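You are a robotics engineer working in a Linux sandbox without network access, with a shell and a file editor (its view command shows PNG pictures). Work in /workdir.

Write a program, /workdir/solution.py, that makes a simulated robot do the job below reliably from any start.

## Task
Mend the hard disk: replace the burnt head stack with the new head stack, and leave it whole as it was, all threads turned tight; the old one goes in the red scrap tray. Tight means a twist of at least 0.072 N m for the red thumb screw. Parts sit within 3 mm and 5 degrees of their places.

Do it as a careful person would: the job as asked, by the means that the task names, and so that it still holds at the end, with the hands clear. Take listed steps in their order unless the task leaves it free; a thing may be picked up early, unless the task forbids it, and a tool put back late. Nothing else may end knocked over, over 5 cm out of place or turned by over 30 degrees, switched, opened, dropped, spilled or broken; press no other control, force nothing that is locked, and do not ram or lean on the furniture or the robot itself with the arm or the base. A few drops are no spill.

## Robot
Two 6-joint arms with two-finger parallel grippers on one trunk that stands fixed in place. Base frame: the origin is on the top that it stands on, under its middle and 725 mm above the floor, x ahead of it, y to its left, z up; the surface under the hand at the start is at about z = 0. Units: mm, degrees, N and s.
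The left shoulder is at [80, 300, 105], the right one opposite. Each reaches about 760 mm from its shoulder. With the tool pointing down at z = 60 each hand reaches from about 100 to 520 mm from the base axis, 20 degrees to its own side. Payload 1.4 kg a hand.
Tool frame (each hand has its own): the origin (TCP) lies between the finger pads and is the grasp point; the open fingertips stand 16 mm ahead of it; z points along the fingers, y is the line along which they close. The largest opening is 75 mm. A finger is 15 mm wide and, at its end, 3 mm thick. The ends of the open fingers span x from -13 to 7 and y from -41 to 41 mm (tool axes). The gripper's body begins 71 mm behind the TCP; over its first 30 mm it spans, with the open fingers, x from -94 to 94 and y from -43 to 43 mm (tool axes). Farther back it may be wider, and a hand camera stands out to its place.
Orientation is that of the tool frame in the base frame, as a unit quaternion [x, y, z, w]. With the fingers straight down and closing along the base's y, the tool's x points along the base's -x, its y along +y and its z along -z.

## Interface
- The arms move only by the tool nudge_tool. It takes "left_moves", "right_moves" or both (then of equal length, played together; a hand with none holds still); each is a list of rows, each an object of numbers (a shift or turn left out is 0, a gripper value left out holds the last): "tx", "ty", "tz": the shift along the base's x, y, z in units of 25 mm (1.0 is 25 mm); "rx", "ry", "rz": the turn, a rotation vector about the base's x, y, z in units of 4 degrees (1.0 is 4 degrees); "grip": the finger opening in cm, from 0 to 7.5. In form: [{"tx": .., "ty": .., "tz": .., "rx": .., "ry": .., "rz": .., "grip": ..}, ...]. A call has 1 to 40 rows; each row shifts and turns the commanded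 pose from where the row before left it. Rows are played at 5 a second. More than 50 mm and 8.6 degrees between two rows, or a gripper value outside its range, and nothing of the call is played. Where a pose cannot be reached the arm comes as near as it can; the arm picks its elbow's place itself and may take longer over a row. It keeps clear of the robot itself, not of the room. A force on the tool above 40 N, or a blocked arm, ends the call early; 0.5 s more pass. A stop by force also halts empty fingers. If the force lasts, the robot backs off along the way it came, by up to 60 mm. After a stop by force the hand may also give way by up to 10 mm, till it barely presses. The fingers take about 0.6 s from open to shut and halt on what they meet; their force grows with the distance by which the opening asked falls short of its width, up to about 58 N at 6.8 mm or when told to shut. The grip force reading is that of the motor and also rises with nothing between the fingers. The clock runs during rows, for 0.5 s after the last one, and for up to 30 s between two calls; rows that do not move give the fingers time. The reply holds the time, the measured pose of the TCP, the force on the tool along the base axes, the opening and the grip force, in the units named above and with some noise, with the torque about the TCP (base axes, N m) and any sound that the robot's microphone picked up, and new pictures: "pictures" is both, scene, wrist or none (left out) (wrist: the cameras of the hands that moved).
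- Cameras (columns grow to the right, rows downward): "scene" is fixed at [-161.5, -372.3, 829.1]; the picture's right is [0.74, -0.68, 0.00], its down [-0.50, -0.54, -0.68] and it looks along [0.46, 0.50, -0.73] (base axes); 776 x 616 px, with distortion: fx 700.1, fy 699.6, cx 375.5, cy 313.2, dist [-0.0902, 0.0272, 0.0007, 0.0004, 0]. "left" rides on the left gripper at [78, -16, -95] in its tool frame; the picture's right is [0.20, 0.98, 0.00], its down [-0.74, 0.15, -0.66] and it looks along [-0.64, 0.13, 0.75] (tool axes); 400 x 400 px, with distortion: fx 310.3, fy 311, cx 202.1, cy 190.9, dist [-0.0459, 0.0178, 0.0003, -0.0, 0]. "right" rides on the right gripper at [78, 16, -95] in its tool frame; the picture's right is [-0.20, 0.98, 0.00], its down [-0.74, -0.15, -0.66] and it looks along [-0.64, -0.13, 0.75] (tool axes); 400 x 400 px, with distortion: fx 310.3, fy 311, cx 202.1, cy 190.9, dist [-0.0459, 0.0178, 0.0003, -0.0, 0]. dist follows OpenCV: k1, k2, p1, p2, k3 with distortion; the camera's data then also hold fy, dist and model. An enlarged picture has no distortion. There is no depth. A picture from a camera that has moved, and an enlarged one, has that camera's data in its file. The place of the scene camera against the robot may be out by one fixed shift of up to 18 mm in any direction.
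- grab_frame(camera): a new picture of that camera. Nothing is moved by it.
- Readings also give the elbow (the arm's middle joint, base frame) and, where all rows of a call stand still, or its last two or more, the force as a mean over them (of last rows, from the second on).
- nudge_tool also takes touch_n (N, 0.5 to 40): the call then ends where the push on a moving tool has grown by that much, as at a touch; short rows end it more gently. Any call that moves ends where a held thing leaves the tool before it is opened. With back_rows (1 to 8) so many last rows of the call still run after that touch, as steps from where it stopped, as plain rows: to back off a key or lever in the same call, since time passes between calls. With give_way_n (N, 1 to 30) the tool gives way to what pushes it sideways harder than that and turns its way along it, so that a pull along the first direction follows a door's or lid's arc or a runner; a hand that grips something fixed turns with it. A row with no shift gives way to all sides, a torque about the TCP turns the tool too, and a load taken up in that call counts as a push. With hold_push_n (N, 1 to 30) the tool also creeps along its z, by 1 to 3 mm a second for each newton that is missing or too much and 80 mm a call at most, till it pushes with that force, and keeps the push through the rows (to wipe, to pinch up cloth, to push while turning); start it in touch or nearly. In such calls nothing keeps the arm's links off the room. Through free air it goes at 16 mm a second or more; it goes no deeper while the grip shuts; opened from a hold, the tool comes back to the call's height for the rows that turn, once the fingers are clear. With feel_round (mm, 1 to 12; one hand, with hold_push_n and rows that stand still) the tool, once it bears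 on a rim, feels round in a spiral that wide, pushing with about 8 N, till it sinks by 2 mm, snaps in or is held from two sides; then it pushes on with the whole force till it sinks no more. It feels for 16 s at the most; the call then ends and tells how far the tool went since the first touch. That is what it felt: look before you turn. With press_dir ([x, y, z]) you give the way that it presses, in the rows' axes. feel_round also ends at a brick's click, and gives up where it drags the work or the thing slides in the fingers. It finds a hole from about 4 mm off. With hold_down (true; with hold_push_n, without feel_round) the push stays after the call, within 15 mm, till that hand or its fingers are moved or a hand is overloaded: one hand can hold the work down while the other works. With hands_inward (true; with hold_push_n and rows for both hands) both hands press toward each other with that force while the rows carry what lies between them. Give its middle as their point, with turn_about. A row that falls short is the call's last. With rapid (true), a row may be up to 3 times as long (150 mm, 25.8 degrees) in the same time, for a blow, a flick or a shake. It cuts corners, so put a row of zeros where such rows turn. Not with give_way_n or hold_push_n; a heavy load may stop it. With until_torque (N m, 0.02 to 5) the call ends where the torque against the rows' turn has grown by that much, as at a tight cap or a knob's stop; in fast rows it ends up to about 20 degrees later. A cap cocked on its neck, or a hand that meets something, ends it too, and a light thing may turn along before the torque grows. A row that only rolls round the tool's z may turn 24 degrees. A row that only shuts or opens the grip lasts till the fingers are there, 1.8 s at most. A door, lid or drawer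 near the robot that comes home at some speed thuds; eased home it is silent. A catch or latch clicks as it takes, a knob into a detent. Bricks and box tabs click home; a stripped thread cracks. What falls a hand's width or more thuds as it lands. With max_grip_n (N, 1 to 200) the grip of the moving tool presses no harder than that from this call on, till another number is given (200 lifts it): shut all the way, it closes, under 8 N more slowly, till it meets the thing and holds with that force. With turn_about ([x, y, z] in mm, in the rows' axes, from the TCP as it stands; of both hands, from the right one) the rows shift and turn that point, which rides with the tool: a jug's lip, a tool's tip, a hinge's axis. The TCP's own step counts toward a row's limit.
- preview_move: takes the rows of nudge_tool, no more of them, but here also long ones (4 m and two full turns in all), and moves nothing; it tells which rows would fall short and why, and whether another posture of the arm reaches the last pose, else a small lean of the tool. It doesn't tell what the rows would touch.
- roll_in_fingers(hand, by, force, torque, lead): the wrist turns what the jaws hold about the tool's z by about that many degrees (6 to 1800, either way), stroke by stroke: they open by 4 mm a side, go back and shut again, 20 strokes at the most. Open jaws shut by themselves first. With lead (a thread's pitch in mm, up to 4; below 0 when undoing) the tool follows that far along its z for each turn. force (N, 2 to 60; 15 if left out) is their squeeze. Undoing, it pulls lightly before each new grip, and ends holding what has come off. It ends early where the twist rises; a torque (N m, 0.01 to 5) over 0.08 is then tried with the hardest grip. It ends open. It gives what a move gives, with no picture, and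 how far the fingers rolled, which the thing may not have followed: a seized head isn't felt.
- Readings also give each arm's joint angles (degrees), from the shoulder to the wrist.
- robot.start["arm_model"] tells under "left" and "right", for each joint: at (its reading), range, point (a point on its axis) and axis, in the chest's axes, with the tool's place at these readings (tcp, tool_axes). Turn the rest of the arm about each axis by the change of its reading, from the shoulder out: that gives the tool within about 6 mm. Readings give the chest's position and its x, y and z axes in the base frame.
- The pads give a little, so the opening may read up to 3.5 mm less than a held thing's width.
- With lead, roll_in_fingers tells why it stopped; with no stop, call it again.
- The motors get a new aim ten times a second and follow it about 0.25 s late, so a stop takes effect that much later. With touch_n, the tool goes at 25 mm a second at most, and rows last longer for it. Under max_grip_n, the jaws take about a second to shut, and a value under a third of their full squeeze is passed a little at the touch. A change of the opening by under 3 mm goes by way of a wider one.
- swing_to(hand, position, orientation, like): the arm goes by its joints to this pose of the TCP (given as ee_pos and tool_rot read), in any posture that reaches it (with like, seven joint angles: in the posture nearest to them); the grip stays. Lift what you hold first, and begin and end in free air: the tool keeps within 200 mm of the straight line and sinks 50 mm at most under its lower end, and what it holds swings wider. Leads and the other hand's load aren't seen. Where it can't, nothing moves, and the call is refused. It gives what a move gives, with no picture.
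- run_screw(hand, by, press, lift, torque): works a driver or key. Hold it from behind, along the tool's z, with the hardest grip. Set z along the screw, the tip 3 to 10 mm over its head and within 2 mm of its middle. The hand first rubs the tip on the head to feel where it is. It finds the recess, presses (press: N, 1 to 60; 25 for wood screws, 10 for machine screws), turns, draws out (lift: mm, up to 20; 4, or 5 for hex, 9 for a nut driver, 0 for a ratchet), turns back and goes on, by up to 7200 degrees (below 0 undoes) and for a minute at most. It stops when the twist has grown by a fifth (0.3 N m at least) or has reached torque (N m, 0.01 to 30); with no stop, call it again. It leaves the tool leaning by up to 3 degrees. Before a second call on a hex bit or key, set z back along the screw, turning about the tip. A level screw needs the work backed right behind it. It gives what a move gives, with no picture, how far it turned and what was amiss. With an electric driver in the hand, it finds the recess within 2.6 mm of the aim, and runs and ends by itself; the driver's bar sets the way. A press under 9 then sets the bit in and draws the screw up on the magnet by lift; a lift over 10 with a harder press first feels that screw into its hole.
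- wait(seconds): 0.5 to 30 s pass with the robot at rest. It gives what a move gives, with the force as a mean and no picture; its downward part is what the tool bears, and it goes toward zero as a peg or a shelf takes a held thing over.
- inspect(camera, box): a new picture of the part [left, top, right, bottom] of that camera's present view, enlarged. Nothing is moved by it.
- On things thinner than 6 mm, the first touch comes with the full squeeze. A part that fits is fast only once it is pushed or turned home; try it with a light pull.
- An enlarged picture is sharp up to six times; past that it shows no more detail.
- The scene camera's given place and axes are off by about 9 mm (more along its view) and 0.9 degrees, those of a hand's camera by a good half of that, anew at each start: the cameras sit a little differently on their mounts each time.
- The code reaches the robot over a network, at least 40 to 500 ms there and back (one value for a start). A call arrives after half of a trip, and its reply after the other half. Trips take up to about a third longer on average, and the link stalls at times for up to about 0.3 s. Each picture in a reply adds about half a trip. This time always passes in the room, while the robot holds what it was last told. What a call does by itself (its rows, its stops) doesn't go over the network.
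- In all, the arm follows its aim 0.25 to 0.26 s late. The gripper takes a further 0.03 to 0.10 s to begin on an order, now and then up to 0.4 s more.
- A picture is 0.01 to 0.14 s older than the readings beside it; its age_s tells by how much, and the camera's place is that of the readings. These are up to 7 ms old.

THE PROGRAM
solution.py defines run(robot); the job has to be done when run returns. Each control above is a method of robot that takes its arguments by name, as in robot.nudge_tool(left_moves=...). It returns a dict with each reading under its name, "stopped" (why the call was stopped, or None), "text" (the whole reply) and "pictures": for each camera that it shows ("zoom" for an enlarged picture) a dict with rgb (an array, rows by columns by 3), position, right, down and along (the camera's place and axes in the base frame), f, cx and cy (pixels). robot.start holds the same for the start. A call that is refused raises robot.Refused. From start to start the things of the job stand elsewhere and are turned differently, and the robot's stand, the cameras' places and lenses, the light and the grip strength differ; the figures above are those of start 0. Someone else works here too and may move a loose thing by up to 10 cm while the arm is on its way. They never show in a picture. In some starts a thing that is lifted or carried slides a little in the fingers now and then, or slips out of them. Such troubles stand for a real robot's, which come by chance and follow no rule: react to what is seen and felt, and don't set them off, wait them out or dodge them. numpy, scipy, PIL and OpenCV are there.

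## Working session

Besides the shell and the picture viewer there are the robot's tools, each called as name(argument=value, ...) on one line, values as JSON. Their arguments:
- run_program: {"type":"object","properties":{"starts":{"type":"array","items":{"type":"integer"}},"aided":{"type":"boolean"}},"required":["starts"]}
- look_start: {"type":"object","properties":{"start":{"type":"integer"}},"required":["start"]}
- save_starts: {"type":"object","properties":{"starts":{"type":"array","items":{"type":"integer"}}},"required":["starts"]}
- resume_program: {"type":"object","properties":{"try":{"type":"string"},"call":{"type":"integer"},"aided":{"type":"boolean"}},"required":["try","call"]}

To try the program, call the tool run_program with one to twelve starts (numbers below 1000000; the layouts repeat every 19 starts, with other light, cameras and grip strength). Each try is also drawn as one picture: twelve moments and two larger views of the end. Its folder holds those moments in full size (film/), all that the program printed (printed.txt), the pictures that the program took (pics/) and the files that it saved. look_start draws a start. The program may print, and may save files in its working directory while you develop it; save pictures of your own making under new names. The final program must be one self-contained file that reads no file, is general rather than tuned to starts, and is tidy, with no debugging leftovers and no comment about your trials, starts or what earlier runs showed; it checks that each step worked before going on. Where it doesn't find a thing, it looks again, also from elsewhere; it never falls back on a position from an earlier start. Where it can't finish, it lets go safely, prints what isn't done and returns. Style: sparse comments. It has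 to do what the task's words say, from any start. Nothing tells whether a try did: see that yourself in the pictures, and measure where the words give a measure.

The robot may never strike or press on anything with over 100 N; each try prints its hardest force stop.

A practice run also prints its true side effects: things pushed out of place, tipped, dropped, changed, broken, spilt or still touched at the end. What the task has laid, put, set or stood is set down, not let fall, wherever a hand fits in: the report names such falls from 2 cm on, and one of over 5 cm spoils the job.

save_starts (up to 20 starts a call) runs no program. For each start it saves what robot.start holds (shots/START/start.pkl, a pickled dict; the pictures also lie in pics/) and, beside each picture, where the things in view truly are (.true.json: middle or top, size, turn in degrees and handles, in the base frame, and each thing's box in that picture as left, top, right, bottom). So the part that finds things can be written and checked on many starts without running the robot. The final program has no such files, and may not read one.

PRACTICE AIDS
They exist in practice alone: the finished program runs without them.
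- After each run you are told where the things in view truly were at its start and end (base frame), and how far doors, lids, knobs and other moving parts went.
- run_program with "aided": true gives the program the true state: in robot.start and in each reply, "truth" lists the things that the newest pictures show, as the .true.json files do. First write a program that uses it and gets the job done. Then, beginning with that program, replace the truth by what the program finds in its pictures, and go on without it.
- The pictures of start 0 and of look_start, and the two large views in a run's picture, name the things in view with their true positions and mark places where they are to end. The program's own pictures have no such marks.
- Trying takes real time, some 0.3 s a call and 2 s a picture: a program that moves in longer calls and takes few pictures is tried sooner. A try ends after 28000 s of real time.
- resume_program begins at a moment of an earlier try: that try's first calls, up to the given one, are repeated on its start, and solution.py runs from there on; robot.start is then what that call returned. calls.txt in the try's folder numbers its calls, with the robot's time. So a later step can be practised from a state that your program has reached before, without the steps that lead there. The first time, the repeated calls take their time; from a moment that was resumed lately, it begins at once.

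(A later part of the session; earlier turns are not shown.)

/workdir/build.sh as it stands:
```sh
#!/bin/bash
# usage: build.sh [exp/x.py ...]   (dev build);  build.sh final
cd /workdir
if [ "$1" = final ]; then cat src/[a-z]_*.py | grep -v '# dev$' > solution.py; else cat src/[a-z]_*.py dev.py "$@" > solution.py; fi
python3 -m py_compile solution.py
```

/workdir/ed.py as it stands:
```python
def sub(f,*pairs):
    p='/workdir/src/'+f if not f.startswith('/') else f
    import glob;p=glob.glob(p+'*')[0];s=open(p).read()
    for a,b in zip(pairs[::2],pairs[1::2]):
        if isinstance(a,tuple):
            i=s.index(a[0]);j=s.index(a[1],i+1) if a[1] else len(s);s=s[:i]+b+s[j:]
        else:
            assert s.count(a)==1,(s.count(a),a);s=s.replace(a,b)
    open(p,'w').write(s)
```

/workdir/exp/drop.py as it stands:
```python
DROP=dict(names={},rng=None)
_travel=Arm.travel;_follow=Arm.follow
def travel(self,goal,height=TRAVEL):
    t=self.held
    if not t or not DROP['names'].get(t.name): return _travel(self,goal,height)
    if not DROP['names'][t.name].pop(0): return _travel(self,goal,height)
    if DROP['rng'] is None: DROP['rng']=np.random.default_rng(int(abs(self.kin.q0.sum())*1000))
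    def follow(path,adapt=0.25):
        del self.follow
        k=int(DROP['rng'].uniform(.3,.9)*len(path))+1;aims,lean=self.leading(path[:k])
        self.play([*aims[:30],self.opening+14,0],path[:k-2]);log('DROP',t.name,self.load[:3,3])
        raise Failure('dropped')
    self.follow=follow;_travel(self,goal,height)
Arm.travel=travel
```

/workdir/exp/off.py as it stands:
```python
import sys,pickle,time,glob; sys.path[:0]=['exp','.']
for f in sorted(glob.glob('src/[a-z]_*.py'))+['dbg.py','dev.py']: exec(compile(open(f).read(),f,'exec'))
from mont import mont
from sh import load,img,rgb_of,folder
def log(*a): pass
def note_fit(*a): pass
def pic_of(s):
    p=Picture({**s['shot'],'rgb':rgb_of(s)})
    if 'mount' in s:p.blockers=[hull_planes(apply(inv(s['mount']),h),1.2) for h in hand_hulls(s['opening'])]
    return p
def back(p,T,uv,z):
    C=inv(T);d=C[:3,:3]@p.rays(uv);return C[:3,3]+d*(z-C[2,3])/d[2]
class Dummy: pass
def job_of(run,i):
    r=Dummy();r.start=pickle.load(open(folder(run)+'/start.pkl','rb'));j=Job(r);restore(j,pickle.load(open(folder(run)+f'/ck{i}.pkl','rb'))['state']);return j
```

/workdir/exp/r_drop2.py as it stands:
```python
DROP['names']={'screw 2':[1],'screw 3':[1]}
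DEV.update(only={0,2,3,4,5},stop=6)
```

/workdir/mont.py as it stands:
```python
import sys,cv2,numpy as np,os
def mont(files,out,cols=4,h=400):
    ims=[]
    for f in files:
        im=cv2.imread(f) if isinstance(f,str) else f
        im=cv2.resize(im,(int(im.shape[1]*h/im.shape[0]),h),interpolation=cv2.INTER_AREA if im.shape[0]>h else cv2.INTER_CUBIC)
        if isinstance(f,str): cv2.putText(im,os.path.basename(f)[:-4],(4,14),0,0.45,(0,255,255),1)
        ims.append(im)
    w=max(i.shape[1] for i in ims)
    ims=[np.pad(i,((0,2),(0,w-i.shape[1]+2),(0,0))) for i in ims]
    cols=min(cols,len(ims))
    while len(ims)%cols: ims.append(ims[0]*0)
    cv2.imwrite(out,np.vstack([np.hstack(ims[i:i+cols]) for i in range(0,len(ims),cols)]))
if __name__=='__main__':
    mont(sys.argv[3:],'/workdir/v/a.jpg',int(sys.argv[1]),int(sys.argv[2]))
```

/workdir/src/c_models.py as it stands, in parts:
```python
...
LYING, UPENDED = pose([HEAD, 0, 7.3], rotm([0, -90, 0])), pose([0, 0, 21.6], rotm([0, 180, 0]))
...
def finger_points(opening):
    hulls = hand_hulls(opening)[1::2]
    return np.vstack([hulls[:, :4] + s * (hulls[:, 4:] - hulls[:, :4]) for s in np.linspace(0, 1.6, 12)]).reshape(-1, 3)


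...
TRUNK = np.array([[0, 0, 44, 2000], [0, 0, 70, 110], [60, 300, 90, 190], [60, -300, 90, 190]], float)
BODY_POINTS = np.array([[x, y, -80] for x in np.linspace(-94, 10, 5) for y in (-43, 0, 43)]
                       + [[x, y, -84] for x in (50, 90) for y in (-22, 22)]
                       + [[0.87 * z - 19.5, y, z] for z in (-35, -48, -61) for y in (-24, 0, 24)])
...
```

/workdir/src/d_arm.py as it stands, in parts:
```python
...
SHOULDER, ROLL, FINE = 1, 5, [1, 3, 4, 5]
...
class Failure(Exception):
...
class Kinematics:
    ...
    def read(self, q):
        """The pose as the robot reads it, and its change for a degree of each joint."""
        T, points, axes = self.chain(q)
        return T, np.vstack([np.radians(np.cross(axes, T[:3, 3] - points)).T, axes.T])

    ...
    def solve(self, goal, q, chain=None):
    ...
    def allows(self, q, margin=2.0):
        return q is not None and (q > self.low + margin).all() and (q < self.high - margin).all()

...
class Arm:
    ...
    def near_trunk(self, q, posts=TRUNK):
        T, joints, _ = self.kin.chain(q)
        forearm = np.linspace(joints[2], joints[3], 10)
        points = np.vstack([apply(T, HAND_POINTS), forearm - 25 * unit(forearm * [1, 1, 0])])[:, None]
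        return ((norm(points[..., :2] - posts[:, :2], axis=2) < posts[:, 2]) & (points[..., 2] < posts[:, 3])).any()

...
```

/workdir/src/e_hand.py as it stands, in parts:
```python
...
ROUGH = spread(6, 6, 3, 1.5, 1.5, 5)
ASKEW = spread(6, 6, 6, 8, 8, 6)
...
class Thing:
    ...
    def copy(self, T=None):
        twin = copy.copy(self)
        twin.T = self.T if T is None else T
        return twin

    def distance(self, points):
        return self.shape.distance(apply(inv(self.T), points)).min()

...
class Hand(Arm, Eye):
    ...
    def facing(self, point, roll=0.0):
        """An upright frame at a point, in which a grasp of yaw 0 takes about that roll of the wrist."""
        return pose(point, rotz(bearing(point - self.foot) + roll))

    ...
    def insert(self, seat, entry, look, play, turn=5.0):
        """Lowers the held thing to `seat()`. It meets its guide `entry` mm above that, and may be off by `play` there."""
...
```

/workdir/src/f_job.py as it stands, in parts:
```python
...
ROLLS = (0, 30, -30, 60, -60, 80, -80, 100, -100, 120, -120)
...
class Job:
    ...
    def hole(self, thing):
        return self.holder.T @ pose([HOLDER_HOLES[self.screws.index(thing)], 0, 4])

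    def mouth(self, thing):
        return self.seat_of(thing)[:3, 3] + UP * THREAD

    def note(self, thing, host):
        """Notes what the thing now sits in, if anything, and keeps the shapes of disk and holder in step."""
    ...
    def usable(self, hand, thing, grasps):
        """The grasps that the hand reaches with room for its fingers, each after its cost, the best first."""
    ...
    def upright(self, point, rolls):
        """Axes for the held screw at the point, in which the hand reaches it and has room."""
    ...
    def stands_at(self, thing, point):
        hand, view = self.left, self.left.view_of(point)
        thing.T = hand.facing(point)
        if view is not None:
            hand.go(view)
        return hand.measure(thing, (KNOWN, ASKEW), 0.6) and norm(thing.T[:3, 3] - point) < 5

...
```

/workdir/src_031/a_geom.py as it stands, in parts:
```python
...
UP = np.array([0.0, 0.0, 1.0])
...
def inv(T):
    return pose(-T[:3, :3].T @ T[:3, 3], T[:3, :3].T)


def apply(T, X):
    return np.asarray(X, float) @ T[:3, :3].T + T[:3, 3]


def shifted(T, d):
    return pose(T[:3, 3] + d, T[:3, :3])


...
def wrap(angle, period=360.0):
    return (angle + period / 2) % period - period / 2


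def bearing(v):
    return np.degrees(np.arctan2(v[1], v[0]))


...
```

```bash
cd /workdir && cat > exp/t_x.py <<'E'
exec(open('exp/off.py').read())
def why(h,goal):
    turn = np.sign(h.kin.axes[[0, ROLL], 2]);out = bearing(goal[:3, 3] - h.foot);roll = wrap(bearing(-goal[:3, 0]) - out)
    q = h.kin.solve(goal, np.array([turn[0] * out, 20, 95, 65, 90, turn[1] * roll]))
    if q is None:return 'ik'
    m=np.minimum(q-h.kin.low,h.kin.high-q)
    if not h.kin.allows(q,7):return 'j%d:%d'%(np.argmin(m),m.min())
    for i in range(4):
        if h.near_trunk(q,TRUNK[i:i+1]):return 'post%d'%i
    return 'ok'
for run in ['31.202','31.203']:
    j=job_of(run,4);h=j.left;out=[]
    t=j.screws[2];j.note(t,None);t.T=None;h.held=t;h.hold=inv(j.lying.fitting[0])@LYING
    for r in [*range(-140,-60,10),*range(70,150,10)]:
        T=h.facing(j.mouth(t)+3*UP,r+90-bearing(inv(h.hold)[:3,1]))@inv(h.hold)
        print(r,why(h,T),why(h,shifted(T,25*UP)),round(j.disk.distance(apply(T,np.vstack([BODY_POINTS,finger_points(28)])))),end=' | ')
    print()
E
python3 exp/t_x.py
```

```text
-140 j5:-3 j5:-3 8 | -130 post1 post1 8 | -120 post0 post0 8 | -110 post0 post0 8 | -100 post0 post0 8 | -90 post0 post0 8 | -80 j3:2 j3:-2 8 | -70 j3:-6 j3:-11 8 | 70 j3:-5 j3:-9 3 | 80 j3:3 j3:-1 -2 | 90 ok ok 4 | 100 ok ok -1 | 110 ok ok 2 | 120 ok ok -1 | 130 ok ok 7 | 140 j5:-4 j5:-4 8 | 
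-140 j5:-13 j5:-13 8 | -130 j5:1 j5:1 8 | -120 post0 post0 8 | -110 post0 post0 8 | -100 post0 post0 8 | -90 post0 post0 8 | -80 j3:0 j3:-4 8 | -70 j3:-11 j3:-16 8 | 70 j3:-17 j3:-21 -3 | 80 j3:-5 j3:-10 0 | 90 j3:6 j3:1 1 | 100 ok ok 0 | 110 ok ok 3 | 120 ok ok -2 | 130 ok ok 2 | 140 j5:-4 j5:-4 8 | 
```

```bash
cd /workdir && python3 - <<'E'
from ed import sub
sub('c_','for z in (-35, -48, -61) for y in (-24, 0, 24)]','for z in range(-66, -25, 9) for y in (-26, -13, 0, 13, 26)]')
sub('f_',('    def upright(','    def stands_at'),
'''    def upright(self, points, rolls):
        """A pose of the held screw at one of the points, in which the hand reaches it and has room."""
        hand = self.left
        for point, roll in itertools.product(points, rolls):
            place = hand.facing(point, roll + 90 - bearing(inv(hand.hold)[:3, 1]))
            if self.usable(hand, hand.held.copy(shifted(place, 2 * UP)), [inv(hand.hold)]):
                return place
        raise Failure(f"the place for the {hand.held.name} is out of reach")

    def enter(self, mouths, rolls):
        """Lowers the held screw through the cover onto the mouth of a thread."""
        place = self.upright(mouths, rolls)
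        self.left.insert(lambda: place, 4.7, self.sight, 0.8)
        return place

''',
'''to."""
        hand = self.left
        if hand.held is not thing:''','''to."""
        hand, mouths = self.left, [self.mouth(other) for other in self.screws if other.host is not self.disk]
        if hand.held is not thing:''',
'self.enter(thing, ROLLS)','self.enter(mouths, ROLLS)',
'self.stands_at(thing, self.hole(thing)[:3, 3]) or self.stands_at(thing, self.mouth(thing)):','any(self.stands_at(thing, point) for point in (self.hole(thing)[:3, 3], *mouths)):',
'self.upright(self.hole(thing)[:3, 3], ROLLS)','self.upright([self.hole(thing)[:3, 3]], ROLLS)[:3, :3]',
'self.enter(thing, sorted(','self.enter([self.mouth(thing)], sorted(')
sub('a_','import functools\n','import functools\nimport itertools\n')
E
./build.sh exp/drop.py exp/r_drop2.py
```

```text
(no output)
```

run_program(starts=[210,200,204,206], aided=true)

```text
start 210: the program ran to its end; ended at 14 s after 12 calls; force stops 0; side effects: none; picture: runs/033_start210/film.png
truly, at the start (base frame, mm): new head stack middle [314.0, 104.0, 7.0], turned -176.0 degrees; hard disk cover middle [310.0, 0.0, 32.0], turned -90.0 degrees; red thumb screw middle [244.0, 44.0, 34.0], turned -90.0 degrees; red thumb screw middle [376.0, 43.0, 34.0], turned -90.0 degrees; red thumb screw middle [244.0, -43.0, 34.0], turned -90.0 degrees; red thumb screw middle [376.0, -44.0, 34.0], turned -90.0 degrees; red scrap tray top [445.0, 160.0, 4.0], turned -90.0 degrees; slim laptop drive middle [465.0, -350.0, 23.0], turned -90.0 degrees; orange sealing frame middle [302.0, -355.0, 7.0], turned -88.0 degrees; screw holder middle [340.0, 165.0, 6.0], turned -90.0 degrees; red scrap tray middle [445.0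, 160.0, 12.0], turned -90.0 degrees; yellow shock pad middle [460.0, -445.0, 3.0], turned -96.0 degrees; head stack stand middle [258.0, 165.0, 12.0], turned -90.0 degrees; bridge board middle [440.0, -520.0, 8.0], turned -85.0 degrees; hard disk leaflet middle [629.0, 80.0, 133.0], turned -90.0 degrees; hard disk body middle [310.0, 0.0, 17.0], turned -90.0 degrees
truly, at the end (base frame, mm): new head stack middle [314.0, 104.0, 7.0], turned -176.0 degrees; hard disk cover middle [310.0, 0.0, 32.0], turned -90.0 degrees; red thumb screw middle [244.0, 44.0, 34.0], turned -90.0 degrees; red thumb screw middle [376.0, 43.0, 34.0], turned -90.0 degrees; red thumb screw middle [244.0, -43.0, 34.0], turned -90.0 degrees; red thumb screw middle [376.0, -44.0, 34.0], turned -90.0 degrees; red scrap tray top [445.0, 160.0, 4.0], turned -90.0 degrees; folded teal t-shirt middle [274.0, 578.0, 29.0], turned -89.0 degrees; folded teal t-shirt middle [281.0, 581.0, 9.0], turned -91.0 degrees; rugged case shell middle [310.0, -520.0, 23.0], turned -90.0 degrees; bridge board middle [440.0, -520.0, 8.0], turned -85.0 degrees; orange sealing frame middle [302.0, -355.0, 7.0], turned -88.0 degrees; rugged case lid middle [302.0, -685.0, 6.0], turned -92.0 degrees; yellow shock pad middle [460.0, -445.0, 3.0], turned -96.0 degrees; portable drive leaflet middle [634.0, -520.0, 133.0], turned -90.0 degrees; screw holder middle [340.0, 165.0, 6.0], turned -90.0 degrees
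EXC empt
    step(*args)
    ~~~~^^^^^^^
  File "solution.py", line 1300, in survey
    require(scene.spot(disk, views, [ROUGH, ASKEW], 0.42), "the disk is not found")
            ~~~~~~~~~~^^^^^^^^^^^^^^^^^^^^^^^^^^^^^^^^^^^
TypeError: Eye.spot() takes from 3 to 4 positional arguments but 5 were given

start 200: the program ran to its end; ended at 11 s after 12 calls; force stops 0; side effects: none; picture: runs/033_start200/film.png
truly, at the start (base frame, mm): new head stack middle [412.0, -51.0, 7.0], turned -128.0 degrees; hard disk cover middle [260.0, 0.0, 32.0], turned -90.0 degrees; red thumb screw middle [194.0, 44.0, 34.0], turned -90.0 degrees; red thumb screw middle [326.0, 43.0, 34.0], turned -90.0 degrees; red thumb screw middle [194.0, -43.0, 34.0], turned -90.0 degrees; red thumb screw middle [326.0, -44.0, 34.0], turned -90.0 degrees; red scrap tray top [395.0, 160.0, 4.0], turned -90.0 degrees; slim laptop drive middle [415.0, -350.0, 23.0], turned -90.0 degrees; red scrap tray middle [395.0, 160.0, 12.0], turned -90.0 degrees; yellow shock pad middle [410.0, -445.0, 3.0], turned -96.0 degrees; orange sealing frame middle [252.0, -355.0, 7.0], turned -88.0 degrees; screw holder middle [290.0, 165.0, 6.0], turned -90.0 degrees; head stack stand middle [208.0, 165.0, 12.0], turned -90.0 degrees; hard disk leaflet middle [570.0, -62.0, 133.0], turned -89.0 degrees; portable drive leaflet middle [584.0, -520.0, 133.0], turned -90.0 degrees; hard disk body middle [260.0, 0.0, 17.0], turned -90.0 degrees
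truly, at the end (base frame, mm): new head stack middle [412.0, -51.0, 7.0], turned -128.0 degrees; hard disk cover middle [260.0, 0.0, 32.0], turned -90.0 degrees; red thumb screw middle [194.0, 44.0, 34.0], turned -90.0 degrees; red thumb screw middle [326.0, 43.0, 34.0], turned -90.0 degrees; red thumb screw middle [194.0, -43.0, 34.0], turned -90.0 degrees; red thumb screw middle [326.0, -44.0, 34.0], turned -90.0 degrees; red scrap tray top [395.0, 160.0, 4.0], turned -90.0 degrees; rugged case shell middle [260.0, -520.0, 23.0], turned -90.0 degrees; folded teal t-shirt middle [224.0, 578.0, 29.0], turned -89.0 degrees; bridge board middle [390.0, -520.0, 8.0], turned -85.0 degrees; folded teal t-shirt middle [231.0, 581.0, 9.0], turned -91.0 degrees; yellow shock pad middle [410.0, -445.0, 3.0], turned -96.0 degrees; rugged case lid middle [252.0, -685.0, 6.0], turned -92.0 degrees; orange sealing frame middle [252.0, -355.0, 7.0], turned -88.0 degrees; slim laptop drive middle [415.0, -350.0, 23.0], turned -90.0 degrees; portable drive leaflet middle [584.0, -520.0, 133.0], turned -90.0 degrees
EXC empt
    step(*args)
    ~~~~^^^^^^^
  File "solution.py", line 1300, in survey
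    require(scene.spot(disk, views, [ROUGH, ASKEW], 0.42), "the disk is not found")
            ~~~~~~~~~~^^^^^^^^^^^^^^^^^^^^^^^^^^^^^^^^^^^
TypeError: Eye.spot() takes from 3 to 4 positional arguments but 5 were given

start 204: the program ran to its end; ended at 13 s after 12 calls; force stops 0; side effects: none; picture: runs/033_start204/film.png
truly, at the start (base frame, mm): new head stack middle [222.0, -78.0, 7.0], turned -90.0 degrees; hard disk cover middle [260.0, 100.0, 32.0], turned -90.0 degrees; red thumb screw middle [194.0, 144.0, 34.0], turned -90.0 degrees; red thumb screw middle [326.0, 143.0, 34.0], turned -90.0 degrees; red thumb screw middle [194.0, 57.0, 34.0], turned -90.0 degrees; red thumb screw middle [326.0, 56.0, 34.0], turned -90.0 degrees; red scrap tray top [395.0, 260.0, 4.0], turned -90.0 degrees; slim laptop drive middle [415.0, -250.0, 23.0], turned -90.0 degrees; red scrap tray middle [395.0, 260.0, 12.0], turned -90.0 degrees; yellow shock pad middle [410.0, -345.0, 3.0], turned -96.0 degrees; screw holder middle [290.0, 265.0, 6.0], turned -90.0 degrees; bridge board middle [390.0, -420.0, 8.0], turned -85.0 degrees; orange sealing frame middle [252.0, -255.0, 7.0], turned -88.0 degrees; hard disk leaflet middle [569.0, 165.0, 133.0], turned -89.0 degrees; rugged case shell middle [260.0, -420.0, 23.0], turned -90.0 degrees; portable drive leaflet middle [584.0, -420.0, 133.0], turned -90.0 degrees
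truly, at the end (base frame, mm): new head stack middle [222.0, -78.0, 7.0], turned -90.0 degrees; hard disk cover middle [260.0, 100.0, 32.0], turned -90.0 degrees; red thumb screw middle [194.0, 144.0, 34.0], turned -90.0 degrees; red thumb screw middle [326.0, 143.0, 34.0], turned -90.0 degrees; red thumb screw middle [194.0, 57.0, 34.0], turned -90.0 degrees; red thumb screw middle [326.0, 56.0, 34.0], turned -90.0 degrees; red scrap tray top [395.0, 260.0, 4.0], turned -90.0 degrees; rugged case lid middle [252.0, -585.0, 6.0], turned -92.0 degrees; rugged case shell middle [260.0, -420.0, 23.0], turned -90.0 degrees; bridge board middle [390.0, -420.0, 8.0], turned -85.0 degrees; folded teal t-shirt middle [224.0, 678.0, 29.0], turned -89.0 degrees; folded teal t-shirt middle [231.0, 681.0, 9.0], turned -91.0 degrees; yellow shock pad middle [410.0, -345.0, 3.0], turned -96.0 degrees; screw holder middle [290.0, 265.0, 6.0], turned -90.0 degrees; portable drive leaflet middle [584.0, -420.0, 133.0], turned -90.0 degrees; head stack stand middle [208.0, 265.0, 12.0], turned -90.0 degrees
EXC empt
    step(*args)
    ~~~~^^^^^^^
  File "solution.py", line 1300, in survey
    require(scene.spot(disk, views, [ROUGH, ASKEW], 0.42), "the disk is not found")
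            ~~~~~~~~~~^^^^^^^^^^^^^^^^^^^^^^^^^^^^^^^^^^^
TypeError: Eye.spot() takes from 3 to 4 positional arguments but 5 were given

start 206: the program ran to its end; ended at 16 s after 12 calls; force stops 0; side effects: none; picture: runs/033_start206/film.png
truly, at the start (base frame, mm): new head stack middle [125.0, 29.0, 7.0], turned -30.0 degrees; hard disk cover middle [310.0, 50.0, 32.0], turned -90.0 degrees; red thumb screw middle [244.0, 94.0, 34.0], turned -90.0 degrees; red thumb screw middle [376.0, 93.0, 34.0], turned -90.0 degrees; red thumb screw middle [244.0, 7.0, 34.0], turned -90.0 degrees; red thumb screw middle [376.0, 6.0, 34.0], turned -90.0 degrees; red scrap tray top [445.0, 210.0, 4.0], turned -90.0 degrees; slim laptop drive middle [465.0, -300.0, 23.0], turned -90.0 degrees; red scrap tray middle [445.0, 210.0, 12.0], turned -90.0 degrees; screw holder middle [340.0, 215.0, 6.0], turned -90.0 degrees; orange sealing frame middle [302.0, -305.0, 7.0], turned -88.0 degrees; yellow shock pad middle [460.0, -395.0, 3.0], turned -96.0 degrees; head stack stand middle [258.0, 215.0, 12.0], turned -90.0 degrees; bridge board middle [440.0, -470.0, 8.0], turned -85.0 degrees; rugged case shell middle [310.0, -470.0, 23.0], turned -90.0 degrees; hard disk body middle [310.0, 50.0, 17.0], turned -90.0 degrees
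truly, at the end (base frame, mm): new head stack middle [125.0, 29.0, 7.0], turned -30.0 degrees; hard disk cover middle [310.0, 50.0, 32.0], turned -90.0 degrees; red thumb screw middle [244.0, 94.0, 34.0], turned -90.0 degrees; red thumb screw middle [376.0, 93.0, 34.0], turned -90.0 degrees; red thumb screw middle [244.0, 7.0, 34.0], turned -90.0 degrees; red thumb screw middle [376.0, 6.0, 34.0], turned -90.0 degrees; red scrap tray top [445.0, 210.0, 4.0], turned -90.0 degrees; rugged case shell middle [310.0, -470.0, 23.0], turned -90.0 degrees; folded teal t-shirt middle [274.0, 628.0, 29.0], turned -89.0 degrees; folded teal t-shirt middle [281.0, 631.0, 9.0], turned -91.0 degrees; rugged case lid middle [302.0, -635.0, 6.0], turned -92.0 degrees; bridge board middle [440.0, -470.0, 8.0], turned -85.0 degrees; yellow shock pad middle [460.0, -395.0, 3.0], turned -96.0 degrees; orange sealing frame middle [302.0, -305.0, 7.0], turned -88.0 degrees; slim laptop drive middle [465.0, -300.0, 23.0], turned -90.0 degrees; portable drive leaflet middle [634.0, -470.0, 133.0], turned -90.0 degrees
EXC empt
    step(*args)
    ~~~~^^^^^^^
  File "solution.py", line 1300, in survey
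    require(scene.spot(disk, views, [ROUGH, ASKEW], 0.42), "the disk is not found")
            ~~~~~~~~~~^^^^^^^^^^^^^^^^^^^^^^^^^^^^^^^^^^^
TypeError: Eye.spot() takes from 3 to 4 positional arguments but 5 were given
```

```bash
cd /workdir && python3 - <<'E'
from ed import sub
sub('f_','[ROUGH, ASKEW], 0.42)','[ROUGH, ASKEW])','        self.lying.others = self.screws\n','        self.disk.enough, self.lying.others = 0.42, self.screws\n')
E
./build.sh exp/drop.py exp/r_drop2.py
```

```text
(no output)
```

run_program(starts=[210,206], aided=true)

```text
start 210: the program ran to its end; ended at 1407 s after 517 calls; force stops 0; side effects: none; picture: runs/034_start210/film.png
truly, at the start (base frame, mm): new head stack middle [314.0, 104.0, 7.0], turned -176.0 degrees; hard disk cover middle [310.0, 0.0, 32.0], turned -90.0 degrees; red thumb screw middle [244.0, 44.0, 34.0], turned -90.0 degrees; red thumb screw middle [376.0, 43.0, 34.0], turned -90.0 degrees; red thumb screw middle [244.0, -43.0, 34.0], turned -90.0 degrees; red thumb screw middle [376.0, -44.0, 34.0], turned -90.0 degrees; red scrap tray top [445.0, 160.0, 4.0], turned -90.0 degrees; slim laptop drive middle [465.0, -350.0, 23.0], turned -90.0 degrees; orange sealing frame middle [302.0, -355.0, 7.0], turned -88.0 degrees; screw holder middle [340.0, 165.0, 6.0], turned -90.0 degrees; red scrap tray middle [445.0, 160.0, 12.0], turned -90.0 degrees; yellow shock pad middle [460.0, -445.0, 3.0], turned -96.0 degrees; head stack stand middle [258.0, 165.0, 12.0], turned -90.0 degrees; bridge board middle [440.0, -520.0, 8.0], turned -85.0 degrees; hard disk leaflet middle [629.0, 80.0, 133.0], turned -90.0 degrees; hard disk body middle [310.0, 0.0, 17.0], turned -90.0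 degrees
truly, at the end (base frame, mm): new head stack middle [314.0, 106.0, 7.0], turned -177.0 degrees; hard disk cover middle [310.0, 0.0, 32.0], turned -90.0 degrees; red thumb screw middle [340.0, 213.0, 15.0], turned 60.0 degrees; red thumb screw middle [376.0, 44.0, 34.0], turned -90.0 degrees; red thumb screw middle [317.0, 80.0, 8.0], turned -151.0 degrees; red thumb screw middle [339.0, 180.0, 15.0], turned 61.0 degrees; red scrap tray top [445.0, 160.0, 4.0], turned -90.0 degrees; folded teal t-shirt middle [274.0, 578.0, 29.0], turned -89.0 degrees; folded teal t-shirt middle [281.0, 581.0, 9.0], turned -91.0 degrees; rugged case shell middle [310.0, -520.0, 23.0], turned -90.0 degrees; bridge board middle [440.0, -520.0, 8.0], turned -85.0 degrees; orange sealing frame middle [302.0, -355.0, 7.0], turned -88.0 degrees; yellow shock pad middle [460.0, -445.0, 3.0], turned -96.0 degrees; rugged case lid middle [302.0, -685.0, 6.0], turned -92.0 degrees; portable drive leaflet middle [634.0, -520.0, 133.0], turned -90.0 degrees; screw holder middle [340.0, 165.0, 6.0], turned -90.0 degrees
Trouble in the step 'take out screw 2': dropped.
Trouble in the step 'take out screw 3': dropped.
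Trouble in the step 'take out screw 3': no hand can move the fallen screw to a free spot.
Trouble in the step 'take out screw 3': no hand can move the fallen screw to a free spot.
Trouble in the step 'take out screw 3': no hand can move the fallen screw to a free spot.
Trouble in the step 'take out screw 3': no hand can move the fallen screw to a free spot.
Trouble in the step 'take out screw 3': no hand can move the fallen screw to a free spot.
Trouble in the step 'take out screw 3': no hand can move the fallen screw to a free spot.
Trouble in the step 'take out screw 3': no hand can move the fallen screw to a free spot.
Not done: take out screw 3; take out screw 4; take off the cover; take off the magnet; put the burnt head stack in the tray; fit the new head stack; fit the magnet; fit the cover; fit and tighten screw 1; fit and tighten screw 2; fit and tighten screw 3; fit and tighten screw 4.

start 206: the program ran to its end; ended at 1668 s after 729 calls; force stops 0; side effects: none; picture: runs/034_start206/film.png
truly, at the start (base frame, mm): new head stack middle [125.0, 29.0, 7.0], turned -30.0 degrees; hard disk cover middle [310.0, 50.0, 32.0], turned -90.0 degrees; red thumb screw middle [244.0, 94.0, 34.0], turned -90.0 degrees; red thumb screw middle [376.0, 93.0, 34.0], turned -90.0 degrees; red thumb screw middle [244.0, 7.0, 34.0], turned -90.0 degrees; red thumb screw middle [376.0, 6.0, 34.0], turned -90.0 degrees; red scrap tray top [445.0, 210.0, 4.0], turned -90.0 degrees; slim laptop drive middle [465.0, -300.0, 23.0], turned -90.0 degrees; red scrap tray middle [445.0, 210.0, 12.0], turned -90.0 degrees; screw holder middle [340.0, 215.0, 6.0], turned -90.0 degrees; orange sealing frame middle [302.0, -305.0, 7.0], turned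 -88.0 degrees; yellow shock pad middle [460.0, -395.0, 3.0], turned -96.0 degrees; head stack stand middle [258.0, 215.0, 12.0], turned -90.0 degrees; bridge board middle [440.0, -470.0, 8.0], turned -85.0 degrees; rugged case shell middle [310.0, -470.0, 23.0], turned -90.0 degrees; hard disk body middle [310.0, 50.0, 17.0], turned -90.0 degrees
truly, at the end (base frame, mm): new head stack middle [125.0, 29.0, 7.0], turned -30.0 degrees; hard disk cover middle [310.0, 50.0, 32.0], turned -90.0 degrees; red thumb screw middle [352.0, 165.0, 15.0], turned 66.0 degrees; red thumb screw middle [376.0, 94.0, 34.0], turned -90.0 degrees; red thumb screw middle [347.0, 229.0, 15.0], turned -18.0 degrees; red thumb screw middle [348.0, 197.0, 15.0], turned 69.0 degrees; red scrap tray top [445.0, 210.0, 4.0], turned -90.0 degrees; screw holder middle [347.0, 213.0, 6.0], turned -85.0 degrees; head stack stand middle [258.0, 215.0, 12.0], turned -90.0 degrees; red scrap tray middle [445.0, 210.0, 12.0], turned -90.0 degrees; rugged case shell middle [310.0, -470.0, 23.0], turned -90.0 degrees; rugged case lid middle [302.0, -635.0, 6.0], turned -92.0 degrees; hard disk body middle [310.0, 50.0, 17.0], turned -90.0 degrees; bridge board middle [440.0, -470.0, 8.0], turned -85.0 degrees; yellow shock pad middle [460.0, -395.0, 3.0], turned -96.0 degrees; orange sealing frame middle [302.0, -305.0, 7.0], turned -88.0 degrees
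Trouble in the step 'take out screw 2': dropped.
Trouble in the step 'take out screw 2': the screw 2 does not go into its place.
Trouble in the step 'take out screw 2': the screw 2 does not go into its place.
Trouble in the step 'take out screw 3': dropped.
```

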